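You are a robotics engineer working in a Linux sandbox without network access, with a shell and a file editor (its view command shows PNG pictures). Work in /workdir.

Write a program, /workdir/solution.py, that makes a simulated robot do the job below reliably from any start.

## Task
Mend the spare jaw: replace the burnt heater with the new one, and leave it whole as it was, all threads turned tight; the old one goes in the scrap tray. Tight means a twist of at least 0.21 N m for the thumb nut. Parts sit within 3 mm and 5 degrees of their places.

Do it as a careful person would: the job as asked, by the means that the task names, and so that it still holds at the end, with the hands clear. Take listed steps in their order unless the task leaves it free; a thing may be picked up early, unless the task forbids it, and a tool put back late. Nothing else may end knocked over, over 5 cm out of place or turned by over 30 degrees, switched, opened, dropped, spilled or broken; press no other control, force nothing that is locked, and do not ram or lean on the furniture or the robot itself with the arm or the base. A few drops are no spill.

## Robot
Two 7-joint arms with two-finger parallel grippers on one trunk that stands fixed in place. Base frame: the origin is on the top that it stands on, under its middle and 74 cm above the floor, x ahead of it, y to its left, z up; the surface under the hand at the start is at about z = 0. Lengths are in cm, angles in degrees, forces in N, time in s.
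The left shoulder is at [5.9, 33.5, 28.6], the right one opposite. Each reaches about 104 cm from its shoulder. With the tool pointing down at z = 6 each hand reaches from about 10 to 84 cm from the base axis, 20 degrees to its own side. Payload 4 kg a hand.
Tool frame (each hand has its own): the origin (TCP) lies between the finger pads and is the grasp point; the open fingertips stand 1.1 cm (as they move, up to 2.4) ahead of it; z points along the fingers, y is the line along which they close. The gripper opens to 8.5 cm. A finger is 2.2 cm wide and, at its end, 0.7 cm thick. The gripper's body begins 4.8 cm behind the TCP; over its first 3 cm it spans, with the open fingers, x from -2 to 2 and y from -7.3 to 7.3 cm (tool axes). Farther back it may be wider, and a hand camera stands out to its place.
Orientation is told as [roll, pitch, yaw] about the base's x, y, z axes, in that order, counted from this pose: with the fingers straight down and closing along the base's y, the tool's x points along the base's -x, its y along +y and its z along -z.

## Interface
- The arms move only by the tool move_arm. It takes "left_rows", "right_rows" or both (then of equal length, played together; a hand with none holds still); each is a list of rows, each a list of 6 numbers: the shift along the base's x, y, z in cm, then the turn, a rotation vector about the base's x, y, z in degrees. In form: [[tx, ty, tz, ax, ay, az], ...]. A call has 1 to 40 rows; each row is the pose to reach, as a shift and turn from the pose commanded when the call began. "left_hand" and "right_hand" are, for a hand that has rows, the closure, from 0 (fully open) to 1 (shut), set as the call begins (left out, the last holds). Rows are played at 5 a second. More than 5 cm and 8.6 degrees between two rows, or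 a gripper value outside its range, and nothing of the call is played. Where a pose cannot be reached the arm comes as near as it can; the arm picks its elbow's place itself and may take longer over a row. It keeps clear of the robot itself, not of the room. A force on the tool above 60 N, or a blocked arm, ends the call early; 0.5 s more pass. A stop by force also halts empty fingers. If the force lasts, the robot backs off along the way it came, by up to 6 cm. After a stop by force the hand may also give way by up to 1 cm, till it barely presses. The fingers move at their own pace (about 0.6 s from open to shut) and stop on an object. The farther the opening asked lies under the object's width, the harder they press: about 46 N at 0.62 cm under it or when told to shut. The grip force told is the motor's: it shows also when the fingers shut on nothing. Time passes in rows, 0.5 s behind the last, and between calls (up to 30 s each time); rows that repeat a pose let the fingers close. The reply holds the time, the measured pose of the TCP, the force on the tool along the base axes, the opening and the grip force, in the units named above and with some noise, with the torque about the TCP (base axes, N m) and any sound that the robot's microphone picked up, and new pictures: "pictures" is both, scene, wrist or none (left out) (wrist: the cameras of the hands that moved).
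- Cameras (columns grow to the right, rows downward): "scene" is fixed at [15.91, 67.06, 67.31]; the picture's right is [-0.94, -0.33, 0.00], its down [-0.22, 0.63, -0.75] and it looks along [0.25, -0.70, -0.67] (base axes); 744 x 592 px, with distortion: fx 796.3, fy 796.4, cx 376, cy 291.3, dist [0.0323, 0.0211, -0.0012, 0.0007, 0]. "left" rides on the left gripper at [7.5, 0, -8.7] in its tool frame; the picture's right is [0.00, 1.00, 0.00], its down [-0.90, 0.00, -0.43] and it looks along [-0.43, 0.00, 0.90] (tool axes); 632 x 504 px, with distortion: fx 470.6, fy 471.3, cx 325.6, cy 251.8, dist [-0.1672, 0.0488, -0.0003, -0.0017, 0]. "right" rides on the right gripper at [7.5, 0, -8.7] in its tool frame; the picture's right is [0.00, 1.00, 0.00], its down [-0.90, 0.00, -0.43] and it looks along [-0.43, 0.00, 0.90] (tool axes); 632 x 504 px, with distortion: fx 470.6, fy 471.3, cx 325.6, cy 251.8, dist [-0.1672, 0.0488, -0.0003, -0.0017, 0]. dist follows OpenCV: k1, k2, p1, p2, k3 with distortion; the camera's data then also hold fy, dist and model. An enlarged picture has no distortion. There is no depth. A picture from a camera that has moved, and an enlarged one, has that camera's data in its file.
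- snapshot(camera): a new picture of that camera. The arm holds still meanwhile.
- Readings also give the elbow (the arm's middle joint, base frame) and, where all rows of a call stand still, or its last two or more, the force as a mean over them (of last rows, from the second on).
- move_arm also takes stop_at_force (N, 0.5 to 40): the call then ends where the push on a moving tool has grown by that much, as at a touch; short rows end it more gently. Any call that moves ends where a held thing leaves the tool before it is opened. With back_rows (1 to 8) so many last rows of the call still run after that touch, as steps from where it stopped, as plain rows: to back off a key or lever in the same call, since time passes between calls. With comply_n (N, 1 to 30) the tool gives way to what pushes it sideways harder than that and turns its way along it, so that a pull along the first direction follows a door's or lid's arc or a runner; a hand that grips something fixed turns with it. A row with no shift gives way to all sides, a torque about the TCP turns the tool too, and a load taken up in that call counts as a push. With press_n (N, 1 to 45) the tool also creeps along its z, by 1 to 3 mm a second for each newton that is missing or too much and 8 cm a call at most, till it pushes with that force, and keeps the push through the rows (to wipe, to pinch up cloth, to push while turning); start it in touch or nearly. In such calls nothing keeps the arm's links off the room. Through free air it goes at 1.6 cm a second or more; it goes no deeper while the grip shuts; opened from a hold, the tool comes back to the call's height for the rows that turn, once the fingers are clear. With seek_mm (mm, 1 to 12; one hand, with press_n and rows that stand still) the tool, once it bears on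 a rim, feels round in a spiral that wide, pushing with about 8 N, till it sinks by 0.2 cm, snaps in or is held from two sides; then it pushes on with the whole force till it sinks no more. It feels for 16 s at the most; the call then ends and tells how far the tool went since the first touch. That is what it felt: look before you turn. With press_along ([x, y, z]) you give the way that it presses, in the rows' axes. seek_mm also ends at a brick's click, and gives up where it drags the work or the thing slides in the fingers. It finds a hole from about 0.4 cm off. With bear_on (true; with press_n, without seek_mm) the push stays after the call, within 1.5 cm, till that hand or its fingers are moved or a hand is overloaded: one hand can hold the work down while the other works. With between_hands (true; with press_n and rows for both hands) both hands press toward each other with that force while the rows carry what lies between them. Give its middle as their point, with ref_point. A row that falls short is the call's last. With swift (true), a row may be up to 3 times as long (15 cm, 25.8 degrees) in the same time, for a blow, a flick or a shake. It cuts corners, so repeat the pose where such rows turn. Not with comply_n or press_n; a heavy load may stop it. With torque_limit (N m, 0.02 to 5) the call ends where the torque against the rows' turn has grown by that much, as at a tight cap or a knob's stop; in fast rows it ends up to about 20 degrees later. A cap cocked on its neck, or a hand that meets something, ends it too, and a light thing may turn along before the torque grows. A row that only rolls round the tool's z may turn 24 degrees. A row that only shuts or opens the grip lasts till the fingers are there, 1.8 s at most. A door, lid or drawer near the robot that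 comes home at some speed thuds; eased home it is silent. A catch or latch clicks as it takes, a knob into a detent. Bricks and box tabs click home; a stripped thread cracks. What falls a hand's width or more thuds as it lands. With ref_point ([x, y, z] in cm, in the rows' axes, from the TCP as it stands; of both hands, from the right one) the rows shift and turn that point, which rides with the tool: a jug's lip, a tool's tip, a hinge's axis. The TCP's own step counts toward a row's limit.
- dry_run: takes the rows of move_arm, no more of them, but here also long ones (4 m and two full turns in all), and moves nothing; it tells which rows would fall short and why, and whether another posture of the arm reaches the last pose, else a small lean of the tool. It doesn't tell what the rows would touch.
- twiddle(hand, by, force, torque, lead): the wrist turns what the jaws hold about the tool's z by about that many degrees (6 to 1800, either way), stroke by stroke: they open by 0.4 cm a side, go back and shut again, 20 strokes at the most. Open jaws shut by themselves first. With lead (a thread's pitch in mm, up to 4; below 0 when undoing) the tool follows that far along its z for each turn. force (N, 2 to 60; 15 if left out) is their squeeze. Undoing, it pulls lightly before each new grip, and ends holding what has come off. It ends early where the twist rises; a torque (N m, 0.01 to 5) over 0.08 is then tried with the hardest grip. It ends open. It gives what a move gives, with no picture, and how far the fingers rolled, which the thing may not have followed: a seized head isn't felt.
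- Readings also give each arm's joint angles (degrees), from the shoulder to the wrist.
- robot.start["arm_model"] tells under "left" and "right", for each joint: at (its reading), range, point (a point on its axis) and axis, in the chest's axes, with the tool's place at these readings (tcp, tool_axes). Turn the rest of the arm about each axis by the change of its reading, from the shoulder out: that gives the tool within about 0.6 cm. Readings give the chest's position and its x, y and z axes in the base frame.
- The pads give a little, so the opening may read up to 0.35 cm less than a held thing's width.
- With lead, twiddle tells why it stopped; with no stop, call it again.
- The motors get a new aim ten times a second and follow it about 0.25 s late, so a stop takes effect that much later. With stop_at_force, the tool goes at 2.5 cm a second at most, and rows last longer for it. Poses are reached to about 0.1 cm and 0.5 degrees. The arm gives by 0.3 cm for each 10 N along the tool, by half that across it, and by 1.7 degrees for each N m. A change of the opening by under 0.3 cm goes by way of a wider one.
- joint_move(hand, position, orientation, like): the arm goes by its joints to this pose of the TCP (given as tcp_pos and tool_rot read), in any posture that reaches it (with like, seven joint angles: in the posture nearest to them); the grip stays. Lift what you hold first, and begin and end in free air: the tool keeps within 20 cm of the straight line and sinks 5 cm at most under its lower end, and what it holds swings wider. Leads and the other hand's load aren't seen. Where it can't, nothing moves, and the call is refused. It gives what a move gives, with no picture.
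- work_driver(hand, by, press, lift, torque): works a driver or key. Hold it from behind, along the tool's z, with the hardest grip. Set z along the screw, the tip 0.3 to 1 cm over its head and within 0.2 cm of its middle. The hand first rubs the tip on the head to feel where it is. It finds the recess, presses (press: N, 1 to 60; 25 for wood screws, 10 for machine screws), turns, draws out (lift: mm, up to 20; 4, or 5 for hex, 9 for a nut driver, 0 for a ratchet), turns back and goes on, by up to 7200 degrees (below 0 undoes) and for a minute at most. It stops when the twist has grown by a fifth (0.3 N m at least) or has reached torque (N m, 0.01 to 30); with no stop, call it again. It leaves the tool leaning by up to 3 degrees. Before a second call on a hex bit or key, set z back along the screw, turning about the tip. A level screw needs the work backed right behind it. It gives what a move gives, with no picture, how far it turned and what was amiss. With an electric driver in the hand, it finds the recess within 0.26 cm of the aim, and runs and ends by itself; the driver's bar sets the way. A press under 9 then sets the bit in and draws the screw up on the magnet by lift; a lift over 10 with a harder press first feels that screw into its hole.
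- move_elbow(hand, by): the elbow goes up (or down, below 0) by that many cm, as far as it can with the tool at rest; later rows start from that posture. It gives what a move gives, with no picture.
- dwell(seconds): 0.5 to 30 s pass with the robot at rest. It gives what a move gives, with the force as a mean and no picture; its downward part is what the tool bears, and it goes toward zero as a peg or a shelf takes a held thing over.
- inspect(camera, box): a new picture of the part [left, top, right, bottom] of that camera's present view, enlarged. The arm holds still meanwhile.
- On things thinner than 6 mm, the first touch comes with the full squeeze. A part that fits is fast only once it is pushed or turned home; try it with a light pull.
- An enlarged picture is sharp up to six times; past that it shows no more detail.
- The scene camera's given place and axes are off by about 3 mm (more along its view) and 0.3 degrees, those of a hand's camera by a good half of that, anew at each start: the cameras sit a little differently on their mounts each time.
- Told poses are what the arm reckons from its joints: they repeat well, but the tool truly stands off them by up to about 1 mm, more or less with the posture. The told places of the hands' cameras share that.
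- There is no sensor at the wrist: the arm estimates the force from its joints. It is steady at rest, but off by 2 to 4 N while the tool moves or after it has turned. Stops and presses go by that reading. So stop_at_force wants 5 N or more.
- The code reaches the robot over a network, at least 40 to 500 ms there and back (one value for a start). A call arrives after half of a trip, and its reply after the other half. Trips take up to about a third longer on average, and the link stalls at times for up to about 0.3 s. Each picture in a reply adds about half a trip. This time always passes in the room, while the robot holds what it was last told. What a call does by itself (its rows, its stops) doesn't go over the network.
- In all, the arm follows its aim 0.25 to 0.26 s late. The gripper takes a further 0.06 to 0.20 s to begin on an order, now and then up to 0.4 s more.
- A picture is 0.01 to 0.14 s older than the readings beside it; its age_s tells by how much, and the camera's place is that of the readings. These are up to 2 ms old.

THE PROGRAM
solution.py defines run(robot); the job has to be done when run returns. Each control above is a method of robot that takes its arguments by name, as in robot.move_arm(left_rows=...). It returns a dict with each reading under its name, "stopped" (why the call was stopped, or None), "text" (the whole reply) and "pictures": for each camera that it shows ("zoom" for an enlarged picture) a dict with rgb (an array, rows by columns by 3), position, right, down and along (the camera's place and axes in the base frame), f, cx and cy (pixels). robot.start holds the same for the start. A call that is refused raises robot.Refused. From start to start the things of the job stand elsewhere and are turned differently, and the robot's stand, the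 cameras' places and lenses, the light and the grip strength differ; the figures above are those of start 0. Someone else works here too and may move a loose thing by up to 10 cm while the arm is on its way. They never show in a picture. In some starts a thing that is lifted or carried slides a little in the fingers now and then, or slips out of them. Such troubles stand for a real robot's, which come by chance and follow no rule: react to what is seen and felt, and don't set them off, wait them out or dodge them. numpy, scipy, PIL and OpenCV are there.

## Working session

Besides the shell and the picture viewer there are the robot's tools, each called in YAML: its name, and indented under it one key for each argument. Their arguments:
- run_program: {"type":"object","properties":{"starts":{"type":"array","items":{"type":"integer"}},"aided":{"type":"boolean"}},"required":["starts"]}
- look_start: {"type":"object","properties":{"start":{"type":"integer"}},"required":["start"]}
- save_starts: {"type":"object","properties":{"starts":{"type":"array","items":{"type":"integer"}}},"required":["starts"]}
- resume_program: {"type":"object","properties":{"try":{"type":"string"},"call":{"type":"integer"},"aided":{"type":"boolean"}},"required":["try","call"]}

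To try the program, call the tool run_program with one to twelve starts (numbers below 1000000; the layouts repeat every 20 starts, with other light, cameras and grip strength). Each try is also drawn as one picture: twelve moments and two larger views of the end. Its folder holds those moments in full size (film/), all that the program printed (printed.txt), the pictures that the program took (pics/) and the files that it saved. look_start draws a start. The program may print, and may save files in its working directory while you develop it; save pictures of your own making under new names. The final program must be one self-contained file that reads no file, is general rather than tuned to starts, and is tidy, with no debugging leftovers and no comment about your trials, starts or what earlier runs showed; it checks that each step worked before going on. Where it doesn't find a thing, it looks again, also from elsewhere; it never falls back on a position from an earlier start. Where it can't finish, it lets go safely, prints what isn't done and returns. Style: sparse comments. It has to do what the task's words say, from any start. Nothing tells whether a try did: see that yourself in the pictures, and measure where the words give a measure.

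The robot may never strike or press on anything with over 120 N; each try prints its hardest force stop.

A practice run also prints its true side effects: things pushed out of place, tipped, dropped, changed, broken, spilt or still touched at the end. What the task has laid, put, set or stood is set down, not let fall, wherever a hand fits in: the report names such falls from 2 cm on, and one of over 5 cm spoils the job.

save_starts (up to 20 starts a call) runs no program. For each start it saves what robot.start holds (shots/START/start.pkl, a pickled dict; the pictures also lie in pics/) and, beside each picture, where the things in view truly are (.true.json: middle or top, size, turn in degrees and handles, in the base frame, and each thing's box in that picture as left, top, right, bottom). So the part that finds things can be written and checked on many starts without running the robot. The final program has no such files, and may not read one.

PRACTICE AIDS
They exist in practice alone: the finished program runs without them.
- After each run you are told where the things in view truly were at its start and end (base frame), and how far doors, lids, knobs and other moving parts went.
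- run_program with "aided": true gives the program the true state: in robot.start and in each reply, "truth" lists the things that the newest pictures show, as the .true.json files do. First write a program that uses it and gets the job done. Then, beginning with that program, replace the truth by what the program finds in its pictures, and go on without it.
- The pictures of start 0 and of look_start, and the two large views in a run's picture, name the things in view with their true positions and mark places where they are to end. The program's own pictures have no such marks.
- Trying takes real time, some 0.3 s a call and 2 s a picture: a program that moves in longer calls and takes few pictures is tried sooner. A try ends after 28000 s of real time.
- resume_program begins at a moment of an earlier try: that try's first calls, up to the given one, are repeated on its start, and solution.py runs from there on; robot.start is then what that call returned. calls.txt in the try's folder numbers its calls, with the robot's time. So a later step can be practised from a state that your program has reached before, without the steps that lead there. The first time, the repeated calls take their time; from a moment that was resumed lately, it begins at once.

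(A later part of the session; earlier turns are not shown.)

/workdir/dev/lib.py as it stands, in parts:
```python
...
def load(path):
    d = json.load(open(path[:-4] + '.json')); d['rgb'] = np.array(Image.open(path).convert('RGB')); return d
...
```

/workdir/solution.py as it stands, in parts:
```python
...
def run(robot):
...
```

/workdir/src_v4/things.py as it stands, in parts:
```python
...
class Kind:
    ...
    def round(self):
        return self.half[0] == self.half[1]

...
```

run_program:
  starts: [1000,1001,1004,1005,1006,1009,1010,1011,1013,1015,1017,1018]
  aided: false

```text
start 1000: the program ran to its end; ended at 1538 s after 699 calls; force stops 0; side effects: sj nut0 on the floor; picture: runs/028_start1000/film.png
truly, at the start (base frame, cm): new heater middle [27.7, 23.2, 0.8], turned 152.0 degrees; crimp bar middle [31.5, -5.0, 5.0], turned -90.0 degrees; spacer sleeve middle [31.5, 1.2, 6.6], turned -90.0 degrees; spacer sleeve middle [31.5, -11.2, 6.6], turned -90.0 degrees; thumb nut middle [31.5, 1.2, 8.2], turned -90.0 degrees; thumb nut middle [31.5, -11.2, 8.2], turned -90.0 degrees; scrap top [31.5, -30.0, 0.5], turned -90.0 degrees; leaflet middle [60.8, -8.4, 13.3], turned -101.0 degrees; scrap tray middle [31.5, -30.0, 1.5], turned -90.0 degrees
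truly, at the end (base frame, cm): crimp bar middle [31.5, -5.0, 5.0], turned -90.0 degrees; spacer sleeve middle [31.5, 1.2, 6.6], turned 180.0 degrees; spacer sleeve middle [31.5, -11.3, 6.6], turned -120.0 degrees; thumb nut middle [43.1, -4.0, 0.8], turned 50.0 degrees; burnt heater middle [31.5, -30.0, 1.3], turned -90.0 degrees; scrap top [31.5, -30.0, 0.5], turned -90.0 degrees
thumb nut: it left the fingers
thumb nut: it is nowhere to be seen
thumb nut: it is nowhere to be seen
thumb nut: it is nowhere to be seen
thumb nut: it is nowhere to be seen
Stopped: the thumb nut could not be put on the jaw.
Not done: tighten both thumb nuts.

start 1001: the program ran to its end; ended at 1000 s after 417 calls; force stops 0; side effects: none; picture: runs/028_start1001/film.png
truly, at the start (base frame, cm): new heater middle [18.2, 18.8, 0.8], turned 85.0 degrees; crimp bar middle [26.5, 5.0, 5.0], turned -90.0 degrees; spacer sleeve middle [26.5, 11.2, 6.6], turned -90.0 degrees; spacer sleeve middle [26.5, -1.2, 6.6], turned -90.0 degrees; thumb nut middle [26.5, 11.2, 8.2], turned -90.0 degrees; thumb nut middle [26.5, -1.2, 8.2], turned -90.0 degrees; scrap top [26.5, -20.0, 0.5], turned -90.0 degrees; leaflet middle [47.9, 14.5, 13.3], turned -104.0 degrees; scrap tray middle [26.5, -20.0, 1.5], turned -90.0 degrees
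truly, at the end (base frame, cm): crimp bar middle [26.5, 5.1, 5.0], turned -90.0 degrees; spacer sleeve middle [26.5, 11.2, 6.6], turned -90.0 degrees; spacer sleeve middle [26.5, -1.1, 6.6], turned -180.0 degrees; thumb nut middle [26.5, 11.2, 8.2], turned 21.0 degrees; thumb nut middle [26.5, -1.2, 8.2], turned -91.0 degrees; burnt heater middle [26.4, -19.9, 1.3], turned -90.0 degrees; scrap top [26.5, -20.0, 0.5], turned -90.0 degrees
The jaw is mended.

start 1004: the program ran to its end; ended at 1069 s after 404 calls; force stops 0; side effects: none; picture: runs/028_start1004/film.png
truly, at the start (base frame, cm): new heater middle [45.1, 5.6, 0.8], turned -19.0 degrees; crimp bar middle [55.0, -3.5, 5.0], turned 0.0 degrees; spacer sleeve middle [48.8, -3.5, 6.6], turned 0.0 degrees; spacer sleeve middle [61.2, -3.5, 6.6], turned 0.0 degrees; thumb nut middle [48.8, -3.5, 8.2], turned 0.0 degrees; thumb nut middle [61.2, -3.5, 8.2], turned 0.0 degrees; scrap top [80.0, -3.5, 0.5], turned 0.0 degrees; leaflet middle [68.4, 21.3, 13.3], turned -2.0 degrees
truly, at the end (base frame, cm): new heater middle [55.0, -3.5, 4.3], turned 0.0 degrees; crimp bar middle [55.1, -3.5, 5.0], turned 0.0 degrees; spacer sleeve middle [48.9, -3.6, 6.6], turned 0.0 degrees; spacer sleeve middle [61.3, -3.5, 6.6], turned 0.0 degrees; thumb nut middle [48.8, -3.5, 8.2], turned 139.0 degrees; thumb nut middle [61.2, -3.5, 8.2], turned 82.0 degrees; burnt heater middle [80.1, -3.6, 1.3], turned 0.0 degrees; scrap top [80.0, -3.5, 0.5], turned 0.0 degrees
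The jaw is mended.

start 1005: the program ran to its end; ended at 1158 s after 433 calls; force stops 0; side effects: none; picture: runs/028_start1005/film.png
truly, at the start (base frame, cm): new heater middle [3.8, 9.8, 0.8], turned 139.0 degrees; crimp bar middle [21.5, 0.0, 5.0], turned -90.0 degrees; spacer sleeve middle [21.5, 6.2, 6.6], turned -90.0 degrees; spacer sleeve middle [21.5, -6.2, 6.6], turned -90.0 degrees; thumb nut middle [21.5, 6.2, 8.2], turned -90.0 degrees; thumb nut middle [21.5, -6.2, 8.2], turned -90.0 degrees; scrap top [21.5, -25.0, 0.5], turned -90.0 degrees; leaflet middle [48.6, 3.3, 13.3], turned -87.0 degrees; scrap tray middle [21.5, -25.0, 1.5], turned -90.0 degrees
truly, at the end (base frame, cm): crimp bar middle [21.5, -0.1, 5.0], turned -90.0 degrees; spacer sleeve middle [21.5, 6.2, 6.6], turned -90.0 degrees; spacer sleeve middle [21.5, -6.2, 6.6], turned -60.0 degrees; thumb nut middle [21.5, 6.2, 8.2], turned 20.0 degrees; thumb nut middle [21.5, -6.2, 8.2], turned 17.0 degrees; burnt heater middle [21.5, -25.0, 1.3], turned -90.0 degrees; scrap top [21.5, -25.0, 0.5], turned -90.0 degrees
The jaw is mended.

start 1006: the program ran to its end; ended at 1104 s after 414 calls; force stops 0; side effects: none; picture: runs/028_start1006/film.png
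truly, at the start (base frame, cm): new heater middle [33.3, 22.7, 0.8], turned -70.0 degrees; crimp bar middle [26.5, 5.0, 5.0], turned -90.0 degrees; spacer sleeve middle [26.5, 11.2, 6.6], turned -90.0 degrees; spacer sleeve middle [26.5, -1.2, 6.6], turned -90.0 degrees; thumb nut middle [26.5, 11.2, 8.2], turned -90.0 degrees; thumb nut middle [26.5, -1.2, 8.2], turned -90.0 degrees; scrap top [26.5, -20.0, 0.5], turned -90.0 degrees; leaflet middle [56.2, 11.0, 13.3], turned -97.0 degrees; scrap tray middle [26.5, -20.0, 1.5], turned -90.0 degrees
truly, at the end (base frame, cm): new heater middle [26.5, 5.0, 4.3], turned -90.0 degrees; crimp bar middle [26.5, 5.0, 5.0], turned -90.0 degrees; spacer sleeve middle [26.5, 11.3, 6.6], turned -90.0 degrees; spacer sleeve middle [26.6, -1.2, 6.6], turned 150.0 degrees; thumb nut middle [26.5, 11.2, 8.2], turned -102.0 degrees; thumb nut middle [26.5, -1.2, 8.2], turned 22.0 degrees
The jaw is mended.

start 1009: the program ran to its end; ended at 1178 s after 435 calls; force stops 0; side effects: none; picture: runs/028_start1009/film.png
truly, at the start (base frame, cm): crimp bar middle [31.5, 0.0, 5.0], turned -90.0 degrees; spacer sleeve middle [31.5, 6.2, 6.6], turned -90.0 degrees; spacer sleeve middle [31.5, -6.2, 6.6], turned -90.0 degrees; thumb nut middle [31.5, 6.2, 8.2], turned -90.0 degrees; thumb nut middle [31.5, -6.2, 8.2], turned -90.0 degrees; scrap top [31.5, -25.0, 0.5], turned -90.0 degrees; leaflet middle [55.8, -4.9, 13.3], turned -84.0 degrees; scrap tray middle [31.5, -25.0, 1.5], turned -90.0 degrees
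truly, at the end (base frame, cm): crimp bar middle [31.5, 0.0, 5.0], turned -90.0 degrees; spacer sleeve middle [31.4, 6.2, 6.6], turned -90.0 degrees; thumb nut middle [31.5, 6.2, 8.2], turned 26.0 degrees
The jaw is mended.

start 1010: the program ran to its end; ended at 1086 s after 430 calls; force stops 0; side effects: none; picture: runs/028_start1010/film.png
truly, at the start (base frame, cm): new heater middle [14.5, 24.7, 0.8], turned 93.0 degrees; crimp bar middle [26.5, 10.0, 5.0], turned -90.0 degrees; spacer sleeve middle [26.5, 16.2, 6.6], turned -90.0 degrees; thumb nut middle [26.5, 16.2, 8.2], turned -90.0 degrees; thumb nut middle [26.5, 3.8, 8.2], turned -90.0 degrees; scrap top [26.5, -15.0, 0.5], turned -90.0 degrees; leaflet middle [53.8, -0.1, 13.3], turned -87.0 degrees; scrap tray middle [26.5, -15.0, 1.5], turned -90.0 degrees
truly, at the end (base frame, cm): crimp bar middle [26.5, 10.1, 5.0], turned -90.0 degrees; spacer sleeve middle [26.5, 3.8, 6.6], turned -90.0 degrees; thumb nut middle [26.5, 16.2, 8.2], turned -13.0 degrees; thumb nut middle [26.5, 3.8, 8.2], turned -91.0 degrees; burnt heater middle [26.4, -15.0, 1.3], turned -90.0 degrees; scrap top [26.5, -15.0, 0.5], turned -90.0 degrees
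The jaw is mended.

start 1011: the program ran to its end; ended at 1002 s after 407 calls; force stops 0; side effects: none; picture: runs/028_start1011/film.png
truly, at the start (base frame, cm): new heater middle [4.9, 18.5, 0.8], turned 89.0 degrees; crimp bar middle [26.5, 5.0, 5.0], turned -90.0 degrees; spacer sleeve middle [26.5, 11.2, 6.6], turned -90.0 degrees; spacer sleeve middle [26.5, -1.2, 6.6], turned -90.0 degrees; thumb nut middle [26.5, 11.2, 8.2], turned -90.0 degrees; thumb nut middle [26.5, -1.2, 8.2], turned -90.0 degrees; leaflet middle [52.3, 8.0, 13.3], turned -99.0 degrees; scrap tray middle [26.5, -20.0, 1.5], turned -90.0 degrees
truly, at the end (base frame, cm): crimp bar middle [26.5, 4.9, 5.0], turned -90.0 degrees; spacer sleeve middle [26.5, 11.2, 6.6], turned -120.0 degrees; spacer sleeve middle [26.5, -1.2, 6.6], turned -90.0 degrees; thumb nut middle [26.5, 11.2, 8.2], turned -67.0 degrees; thumb nut middle [26.5, -1.2, 8.2], turned 22.0 degrees; burnt heater middle [26.4, -20.3, 1.3], turned -90.0 degrees
The jaw is mended.

start 1013: the program ran to its end; ended at 1263 s after 478 calls; force stops 0; side effects: none; picture: runs/028_start1013/film.png
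truly, at the start (base frame, cm): new heater middle [12.2, 3.1, 0.8], turned 156.0 degrees; crimp bar middle [26.5, 0.0, 5.0], turned -90.0 degrees; spacer sleeve middle [26.5, 6.2, 6.6], turned -90.0 degrees; spacer sleeve middle [26.5, -6.2, 6.6], turned -90.0 degrees; thumb nut middle [26.5, 6.2, 8.2], turned -90.0 degrees; thumb nut middle [26.5, -6.2, 8.2], turned -90.0 degrees; scrap top [26.5, -25.0, 0.5], turned -90.0 degrees; leaflet middle [54.0, -7.9, 13.3], turned -71.0 degrees; scrap tray middle [26.5, -25.0, 1.5], turned -90.0 degrees
truly, at the end (base frame, cm): crimp bar middle [26.5, -0.1, 5.0], turned -90.0 degrees; spacer sleeve middle [26.5, 6.1, 6.6], turned -150.0 degrees; spacer sleeve middle [26.5, -6.3, 6.6], turned -60.0 degrees; thumb nut middle [26.5, 6.2, 8.2], turned 51.0 degrees; thumb nut middle [26.5, -6.2, 8.2], turned -12.0 degrees; burnt heater middle [26.4, -25.1, 1.3], turned -90.0 degrees; scrap top [26.5, -25.0, 0.5], turned -90.0 degrees
The jaw is mended.

start 1015: the program ran to its end; ended at 1123 s after 488 calls; force stops 0; side effects: none; picture: runs/028_start1015/film.png
truly, at the start (base frame, cm): new heater middle [13.2, 4.4, 0.8], turned 118.0 degrees; crimp bar middle [26.5, 0.0, 5.0], turned -90.0 degrees; spacer sleeve middle [26.5, 6.2, 6.6], turned -90.0 degrees; spacer sleeve middle [26.5, -6.2, 6.6], turned -90.0 degrees; thumb nut middle [26.5, 6.2, 8.2], turned -90.0 degrees; thumb nut middle [26.5, -6.2, 8.2], turned -90.0 degrees; scrap top [26.5, -25.0, 0.5], turned -90.0 degrees; leaflet middle [48.1, 6.1, 13.3], turned -75.0 degrees; scrap tray middle [26.5, -25.0, 1.5], turned -90.0 degrees
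truly, at the end (base frame, cm): crimp bar middle [26.6, 0.0, 5.0], turned -90.0 degrees; spacer sleeve middle [26.5, 6.2, 6.6], turned -60.0 degrees; spacer sleeve middle [26.5, -6.2, 6.6], turned -90.0 degrees; thumb nut middle [26.5, 6.2, 8.2], turned 61.0 degrees; thumb nut middle [26.5, -6.2, 8.2], turned 63.0 degrees; burnt heater middle [26.6, -25.1, 1.3], turned -90.0 degrees
The jaw is mended.

start 1017: the program ran to its end; ended at 1088 s after 437 calls; force stops 0; side effects: none; picture: runs/028_start1017/film.png
truly, at the start (base frame, cm): new heater middle [20.7, 22.9, 0.8], turned 26.0 degrees; crimp bar middle [21.5, -10.0, 5.0], turned -90.0 degrees; spacer sleeve middle [21.5, -3.8, 6.6], turned -90.0 degrees; spacer sleeve middle [21.5, -16.2, 6.6], turned -90.0 degrees; thumb nut middle [21.5, -3.8, 8.2], turned -90.0 degrees; thumb nut middle [21.5, -16.2, 8.2], turned -90.0 degrees; leaflet middle [47.5, -19.3, 13.3], turned -109.0 degrees; scrap tray middle [21.5, -35.0, 1.5], turned -90.0 degrees
truly, at the end (base frame, cm): crimp bar middle [21.5, -10.0, 5.0], turned -90.0 degrees; spacer sleeve middle [21.5, -3.8, 6.6], turned -120.0 degrees; spacer sleeve middle [21.6, -16.2, 6.6], turned -120.0 degrees; thumb nut middle [21.5, -3.8, 8.2], turned 86.0 degrees; thumb nut middle [21.5, -16.2, 8.2], turned 151.0 degrees; burnt heater middle [21.6, -35.0, 1.3], turned -90.0 degrees
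The jaw is mended.

start 1018: the program ran to its end; ended at 1137 s after 506 calls; force stops 0; side effects: none; picture: runs/028_start1018/film.png
truly, at the start (base frame, cm): new heater middle [21.9, 27.0, 0.8], turned -29.0 degrees; crimp bar middle [26.5, -5.0, 5.0], turned -90.0 degrees; spacer sleeve middle [26.5, 1.2, 6.6], turned -90.0 degrees; spacer sleeve middle [26.5, -11.2, 6.6], turned -90.0 degrees; thumb nut middle [26.5, 1.2, 8.2], turned -90.0 degrees; thumb nut middle [26.5, -11.2, 8.2], turned -90.0 degrees; leaflet middle [48.4, 0.1, 13.3], turned -89.0 degrees; scrap tray middle [26.5, -30.0, 1.5], turned -90.0 degrees
truly, at the end (base frame, cm): crimp bar middle [26.5, -5.0, 5.0], turned -90.0 degrees; spacer sleeve middle [26.6, 1.1, 6.6], turned -90.0 degrees; spacer sleeve middle [26.5, -11.2, 6.6], turned -90.0 degrees; thumb nut middle [26.5, 1.2, 8.2], turned 17.0 degrees; thumb nut middle [26.5, -11.2, 8.2], turned 50.0 degrees; burnt heater middle [26.6, -30.1, 1.3], turned -90.0 degrees; scrap top [26.5, -30.0, 0.5], turned -90.0 degrees
The jaw is mended.
```

View /workdir/runs/028_start1000/film.png

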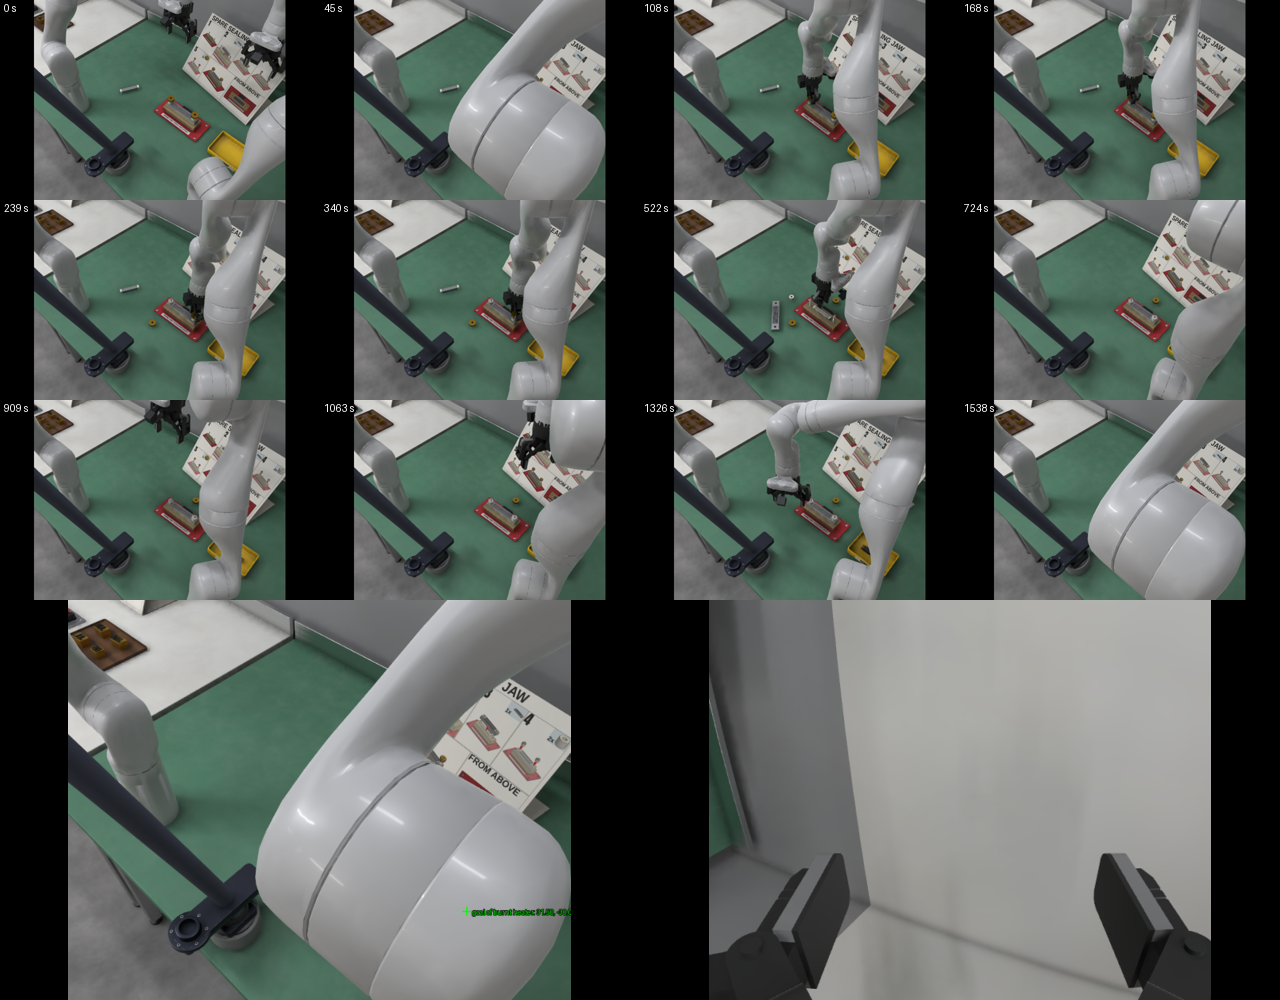

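```bash
cd /workdir; ls runs/028_start1000 runs/028_start1000/film; head -5 runs/028_start1000/calls.txt | cut -c1-300; wc -l runs/028_start1000/calls.txt; grep -n -i "left the" runs/028_start1000/* 2>/dev/null | cut -c1-300 | head
```

```text
runs/028_start1000:
calls.txt
film
film.png
pics
printed.txt
solution.py

runs/028_start1000/film:
00_0s.png
01_45s.png
02_108s.png
03_168s.png
04_239s.png
05_340s.png
06_522s.png
07_724s.png
08_909s.png
09_1063s.png
10_1326s.png
11_1538s.png
1 1.5 s move_arm
2 3.0 s move_arm
3 6.8 s joint_move
4 10.2 s joint_move
5 10.4 s snapshot
699 runs/028_start1000/calls.txt
runs/028_start1000/printed.txt:1:thumb nut: it left the fingers
runs/028_start1000/solution.py:933:        if "left the tool" in self.reply["text"]:
runs/028_start1000/solution.py:936:                raise Mishap("it left the fingers")
```

```bash
cd /workdir && awk '$2>640 && $2<730' runs/028_start1000/calls.txt | tr '\n' ';' | cut -c1-1500; echo; ls runs/028_start1000/pics/*.png | sed 's/.*\///' | tr '\n' ' ' | cut -c1-1200; cat dev/mont.py; cat dev/pic.py
```

```text
303 641.0 s move_arm;304 641.3 s snapshot;305 652.0 s move_arm;306 653.7 s move_arm;307 662.3 s joint_move;308 662.5 s dry_run;309 663.5 s move_arm;310 663.6 s snapshot;311 664.4 s dry_run;312 667.5 s move_arm;313 667.7 s snapshot;314 668.6 s dry_run;315 671.7 s move_arm;316 671.9 s snapshot;317 672.6 s dry_run;318 676.7 s move_arm;319 680.8 s move_arm;320 681.0 s snapshot;321 681.9 s dry_run;322 683.8 s move_arm;323 683.9 s snapshot;324 684.5 s dry_run;325 687.6 s move_arm;326 690.5 s move_arm;327 690.7 s snapshot;328 691.2 s dry_run;329 694.3 s move_arm;330 694.5 s snapshot;331 704.9 s dry_run;332 707.1 s move_arm;333 707.3 s snapshot;334 707.9 s dry_run;335 711.0 s move_arm;336 711.2 s snapshot;337 712.4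 s move_arm;338 714.4 s move_arm;339 723.8 s joint_move;340 724.0 s dry_run;341 725.7 s move_arm;342 725.9 s snapshot;

000_left.png 000_right.png 000_scene.png 006_scene.png 011_right.png 014_right.png 018_right.png 023_right.png 030_right.png 033_right.png 037_right.png 041_right.png 045_right.png 094_right.png 101_right.png 146_right.png 153_right.png 164_right.png 171_right.png 182_right.png 188_right.png 200_right.png 206_right.png 217_right.png 227_right.png 231_right.png 233_right.png 243_right.png 250_right.png 255_right.png 257_right.png 267_right.png 274_right.png 278_right.png 280_right.png 290_right.png 297_right.png 301_right.png 303_right.png 313_right.png 319_right.png 324_right.png 326_right.png 339_right.png 342_right.png 346_right.png 353_right.png 356_right.png 359_right.png 363_right.png 366_right.png 371_right.png 374_right.png 377_right.png 380_right.png 387_right.png 394_left.png 397_left.png 400_left.png 404_left.png 409_right.png 412_right.png 415_right.png 420_right.png 425_left.png 428_left.png 431_left.png 434_left.png 439_right.png 443_right.png 447_right.png 450_right.png 453_right.png 456_right.png 459_right.png 462_right.png 465_right.png 470_right.png 473_right.png 477_right.png 480_right.png 483_right.png 487_right.png 490_right.png 498_left.png 501_left.png 504_lef
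import sys
from PIL import Image
out, cols, scale = sys.argv[1], int(sys.argv[2]), float(sys.argv[3])
ims = [Image.open(f).convert('RGB') for f in sys.argv[4:]]
w = int(max(i.width for i in ims)*scale); h = int(max(i.height for i in ims)*scale)
m = Image.new('RGB', (w*cols, h*((len(ims)+cols-1)//cols)))
for k, i in enumerate(ims): m.paste(i.resize((int(i.width*scale), int(i.height*scale)), Image.LANCZOS), ((k%cols)*w, (k//cols)*h))
m.save(out)
"""pic.py run callno... -> prints picture files of those snapshot calls"""
import sys,glob,re
d='/workdir/runs/'+sys.argv[1]; L=[int(re.match(r'#(\d+)',l)[1]) for l in open(d+'/log.txt') if re.match(r'#\d+ snap',l)]
files=sorted((f for f in glob.glob(d+'/pics/*.png') if '/000_' not in f),key=lambda f:int(f.split('/')[-1].split('_')[0]))
print(' '.join(files[L.index(int(a))] for a in sys.argv[2:]))
```

View /workdir/runs/028_start1009/film.png

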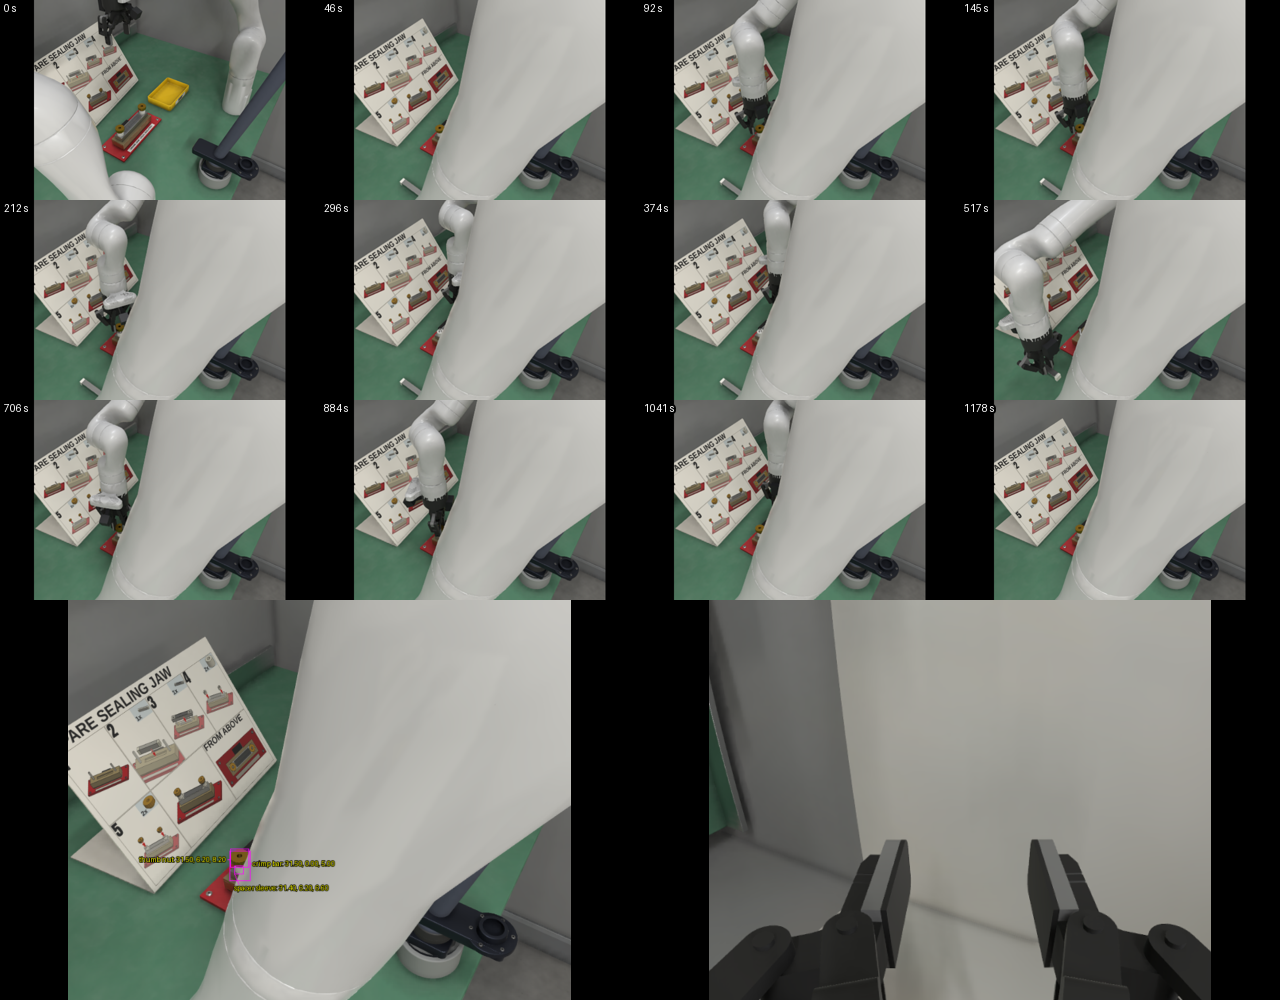

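```bash
cd /workdir && python - <<'EOF'
import glob, json, re
for s in (1000, 1009):
    d = f'runs/028_start{s}'
    files = sorted((f for f in glob.glob(d + '/pics/*.png') if '/000_' not in f), key=lambda f: int(f.split('/')[-1].split('_')[0]))
    snaps = [l.split() for l in open(d + '/calls.txt') if 'snapshot' in l]
    print(s, len(files), len(snaps))
    for f, c in list(zip(files, snaps))[18:50]:
        j = json.load(open(f[:-4] + '.json'))
        print(' ', f.split('/')[-1], c[0], c[1], [round(x, 1) for x in j['position']], end=';')
    print()
EOF
awk '$2>600 && $2<645' runs/028_start1000/calls.txt | tr '\n' ';'
```

```text
1000 152 152
  200_right.png 164 446.1 [24.3, 15.4, 21.1];  206_right.png 170 455.5 [24.4, 15.3, 21.1];  217_right.png 180 469.9 [31.5, -22.6, 21.1];  227_right.png 190 489.9 [43.3, -30.0, 30.6];  231_right.png 193 495.5 [34.4, 19.4, 21.2];  233_right.png 195 497.4 [34.5, 19.4, 16.1];  243_right.png 205 511.3 [31.5, -12.7, 21.1];  250_right.png 212 519.6 [31.6, -12.7, 16.8];  255_right.png 216 525.8 [24.5, 15.4, 21.0];  257_right.png 218 528.0 [24.5, 15.3, 15.8];  267_right.png 228 541.0 [31.6, 2.4, 21.1];  274_right.png 234 553.9 [31.6, 2.5, 16.9];  278_right.png 238 558.3 [37.6, 15.9, 21.1];  280_right.png 240 559.9 [37.6, 15.8, 15.9];  290_right.png 250 572.1 [39.0, 1.1, 21.1];  297_right.png 256 582.4 [39.1, 1.1, 18.9];  301_right.png 260 585.9 [47.7, 5.8, 21.1];  303_right.png 262 587.6 [47.7, 5.8, 15.9];  313_right.png 272 599.8 [39.0, -11.4, 21.1];  319_right.png 278 609.9 [39.1, -11.3, 18.8];  324_right.png 282 613.6 [27.7, 5.8, 21.1];  326_right.png 284 615.1 [27.8, 5.8, 15.6];  339_right.png 297 629.8 [32.2, 1.9, 28.3];  342_right.png 300 634.5 [15.8, 11.4, 28.2];  346_right.png 304 641.3 [26.7, -7.6, 28.2];  353_right.png 310 663.6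 [33.1, 12.5, 46.7];  356_right.png 313 667.7 [40.6, 5.0, 46.7];  359_right.png 316 671.9 [33.1, -2.5, 46.7];  363_right.png 320 681.0 [25.6, 4.9, 46.8];  366_right.png 323 683.9 [22.1, 0.3, 28.2];  371_right.png 327 690.7 [41.1, -10.5, 28.3];  374_right.png 330 694.5 [37.0, 4.5, 28.2];
1009 46 46
  192_right.png 156 457.6 [20.3, 19.3, 21.1];  199_right.png 162 467.1 [20.3, 19.2, 21.1];  210_right.png 173 483.6 [31.4, -17.7, 21.1];  219_right.png 181 498.9 [43.3, -25.2, 30.6];  222_right.png 184 504.0 [35.6, 23.6, 21.1];  224_right.png 186 506.1 [35.8, 23.6, 16.0];  235_right.png 196 521.0 [31.5, 7.4, 21.1];  241_right.png 202 529.5 [31.4, 7.3, 16.4];  245_right.png 206 534.0 [20.3, 19.2, 21.0];  247_right.png 208 536.2 [20.4, 19.2, 15.7];  258_right.png 218 549.8 [31.4, 7.5, 21.1];  264_right.png 224 564.3 [31.4, 7.3, 16.9];  268_right.png 228 569.8 [42.5, 18.0, 21.0];  270_right.png 230 571.7 [42.6, 18.0, 15.9];  281_right.png 240 584.8 [38.9, 6.1, 21.1];  287_right.png 246 595.5 [38.9, 6.1, 18.9];  291_right.png 250 599.2 [28.4, 11.9, 21.1];  293_right.png 252 601.1 [28.4, 11.8, 15.9];  304_right.png 262 615.1 [39.0, -6.3, 21.1];  310_right.png 268 626.2 [38.9, -6.3, 18.6];  314_right.png 272 630.3 [26.4, 3.9, 21.1];  316_right.png 274 632.1 [26.5, 3.9, 15.7];  324_right.png 281 644.2 [27.7, 12.7, 21.1];  398_right.png 349 885.8 [38.2, 9.5, 20.1];  402_right.png 353 892.0 [14.4, 1.8, 21.1];  404_right.png 355 893.8 [14.4, 1.7, 15.6];  411_right.png 362 904.2 [25.0, -2.6, 21.1];  485_right.png 431 1169.7 [26.0, -0.9, 20.1];
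273 600.9 s move_arm;274 601.8 s move_arm;275 607.6 s move_arm;276 608.8 s move_arm;277 609.7 s move_arm;278 609.9 s snapshot;279 611.0 s move_arm;280 611.6 s dry_run;281 613.4 s move_arm;282 613.6 s snapshot;283 615.0 s move_arm;284 615.1 s snapshot;285 616.3 s move_arm;286 617.2 s move_arm;287 620.3 s move_arm;288 621.2 s move_arm;289 622.5 s move_arm;290 623.8 s move_arm;291 625.1 s move_arm;292 625.5 s dry_run;293 626.3 s move_arm;294 627.8 s move_arm;295 628.1 s dry_run;296 629.6 s move_arm;297 629.8 s snapshot;298 630.4 s dry_run;299 634.3 s move_arm;300 634.5 s snapshot;301 635.0 s dry_run;302 638.1 s move_arm;303 641.0 s move_arm;304 641.3 s snapshot;
```

```bash
cd /workdir && P=runs/028_start1009/pics; Q=runs/028_start1000/pics; python dev/mont.py /tmp/o.png 4 0.55 $P/219_right.png $P/241_right.png $P/398_right.png $P/485_right.png $Q/326_right.png $Q/339_right.png $Q/342_right.png $Q/346_right.png
```

```text
(no output)
```

View /tmp/o.png

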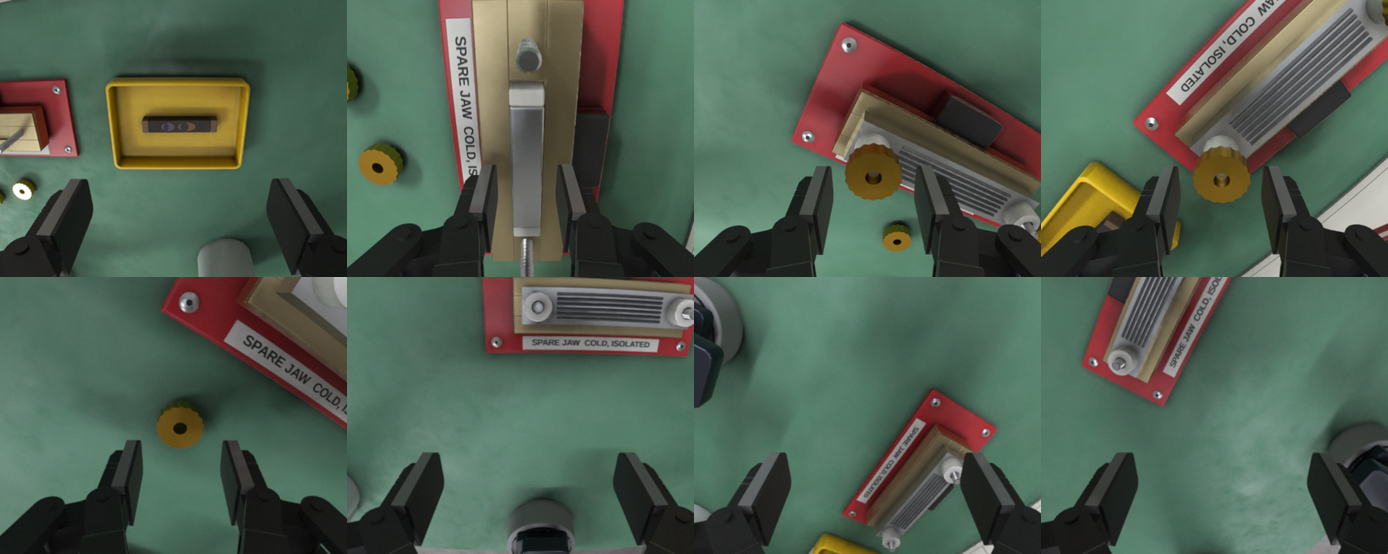

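```bash
cd /workdir && cmp solution.py runs/028_start1000/solution.py && echo same && cat > dev/proof.py <<'EOF'
"""proof.py OUT run...: for each run the tray, the seated heater and the last nut picture"""
import glob, json, sys, subprocess
out = []
for d in sys.argv[2:]:
    files = sorted((f for f in glob.glob(d + '/pics/*.png') if '/000_' not in f), key=lambda f: int(f.split('/')[-1].split('_')[0]))
    P = [json.load(open(f[:-4] + '.json'))['position'] for f in files]
    z = [p[2] for p in P]
    low = next(i for i, v in enumerate(z) if v < 22)
    tray = next(i for i in range(low + 8, len(z)) if 24 < z[i] < 36 and z[i - 1] < 23 and P[i][1] < 5 and sum(v < 22 for v in z[:i]) > 9)
    seat = next(i for i in range(tray, len(z)) if 16.25 < z[i] < 17.0)
    out += [files[tray], files[seat], files[-1]]
subprocess.run(['python', '/workdir/dev/mont.py', sys.argv[1], '6', '0.38', *out])
EOF
python dev/proof.py /tmp/o.png runs/028_start10{01,04,05,06,10,11,13,15,17,18}
```

```text
sameTraceback (most recent call last):
  File "/workdir/dev/proof.py", line 9, in <module>
    tray = next(i for i in range(low + 8, len(z)) if 24 < z[i] < 36 and z[i - 1] < 23 and P[i][1] < 5 and sum(v < 22 for v in z[:i]) > 9)
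StopIteration
```

View /tmp/o.png

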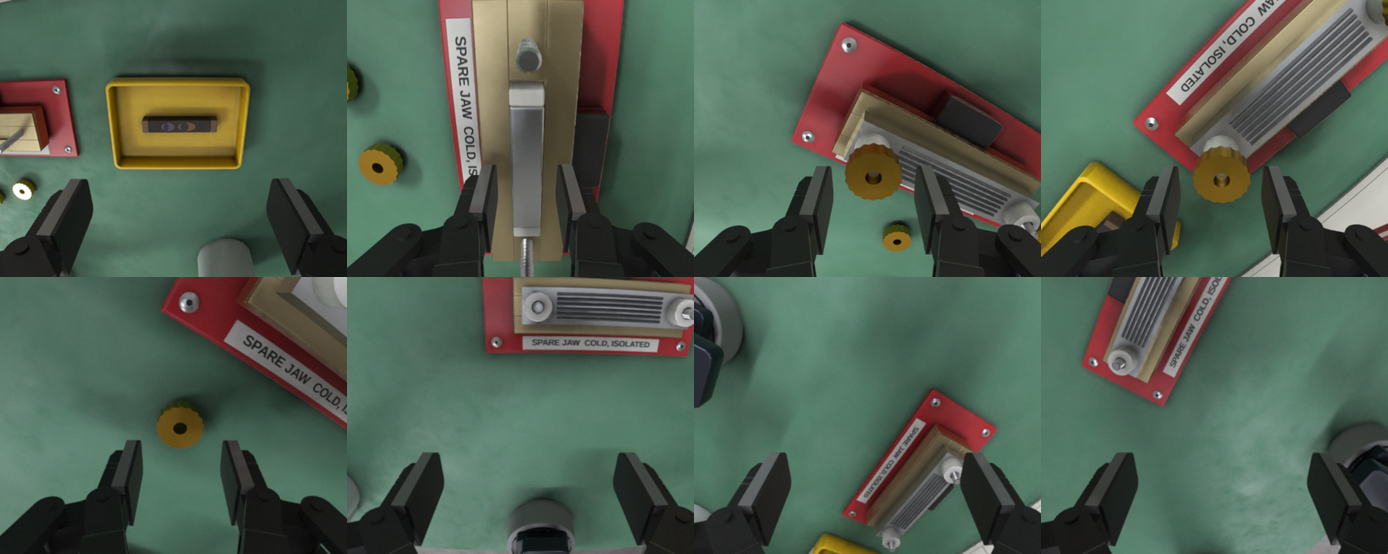

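```bash
cd /workdir && cat > dev/proof.py <<'EOF'
"""proof.py OUT run...: for each run the tray, the seated heater and the last nut picture"""
import glob, json, sys, subprocess
out = []
for d in sys.argv[2:]:
    files = sorted((f for f in glob.glob(d + '/pics/*.png') if '/000_' not in f), key=lambda f: int(f.split('/')[-1].split('_')[0]))
    z = [json.load(open(f[:-4] + '.json'))['position'][2] for f in files]
    tray = next(i for i in range(1, len(z)) if z[i] > 23 and z[i - 1] < 23 and sum(v < 22 for v in z[:i]) > 9)
    seat = next((i for i in range(tray, len(z)) if 16.25 < z[i] < 17.0), tray)
    out += [files[tray], files[seat], files[-1]]
subprocess.run(['python', '/workdir/dev/mont.py', sys.argv[1], '6', '0.38', *out])
EOF
python dev/proof.py /tmp/o2.png runs/028_start10{01,04,05,06,10,11,13,15,17,18}
```

```text
(no output)
```

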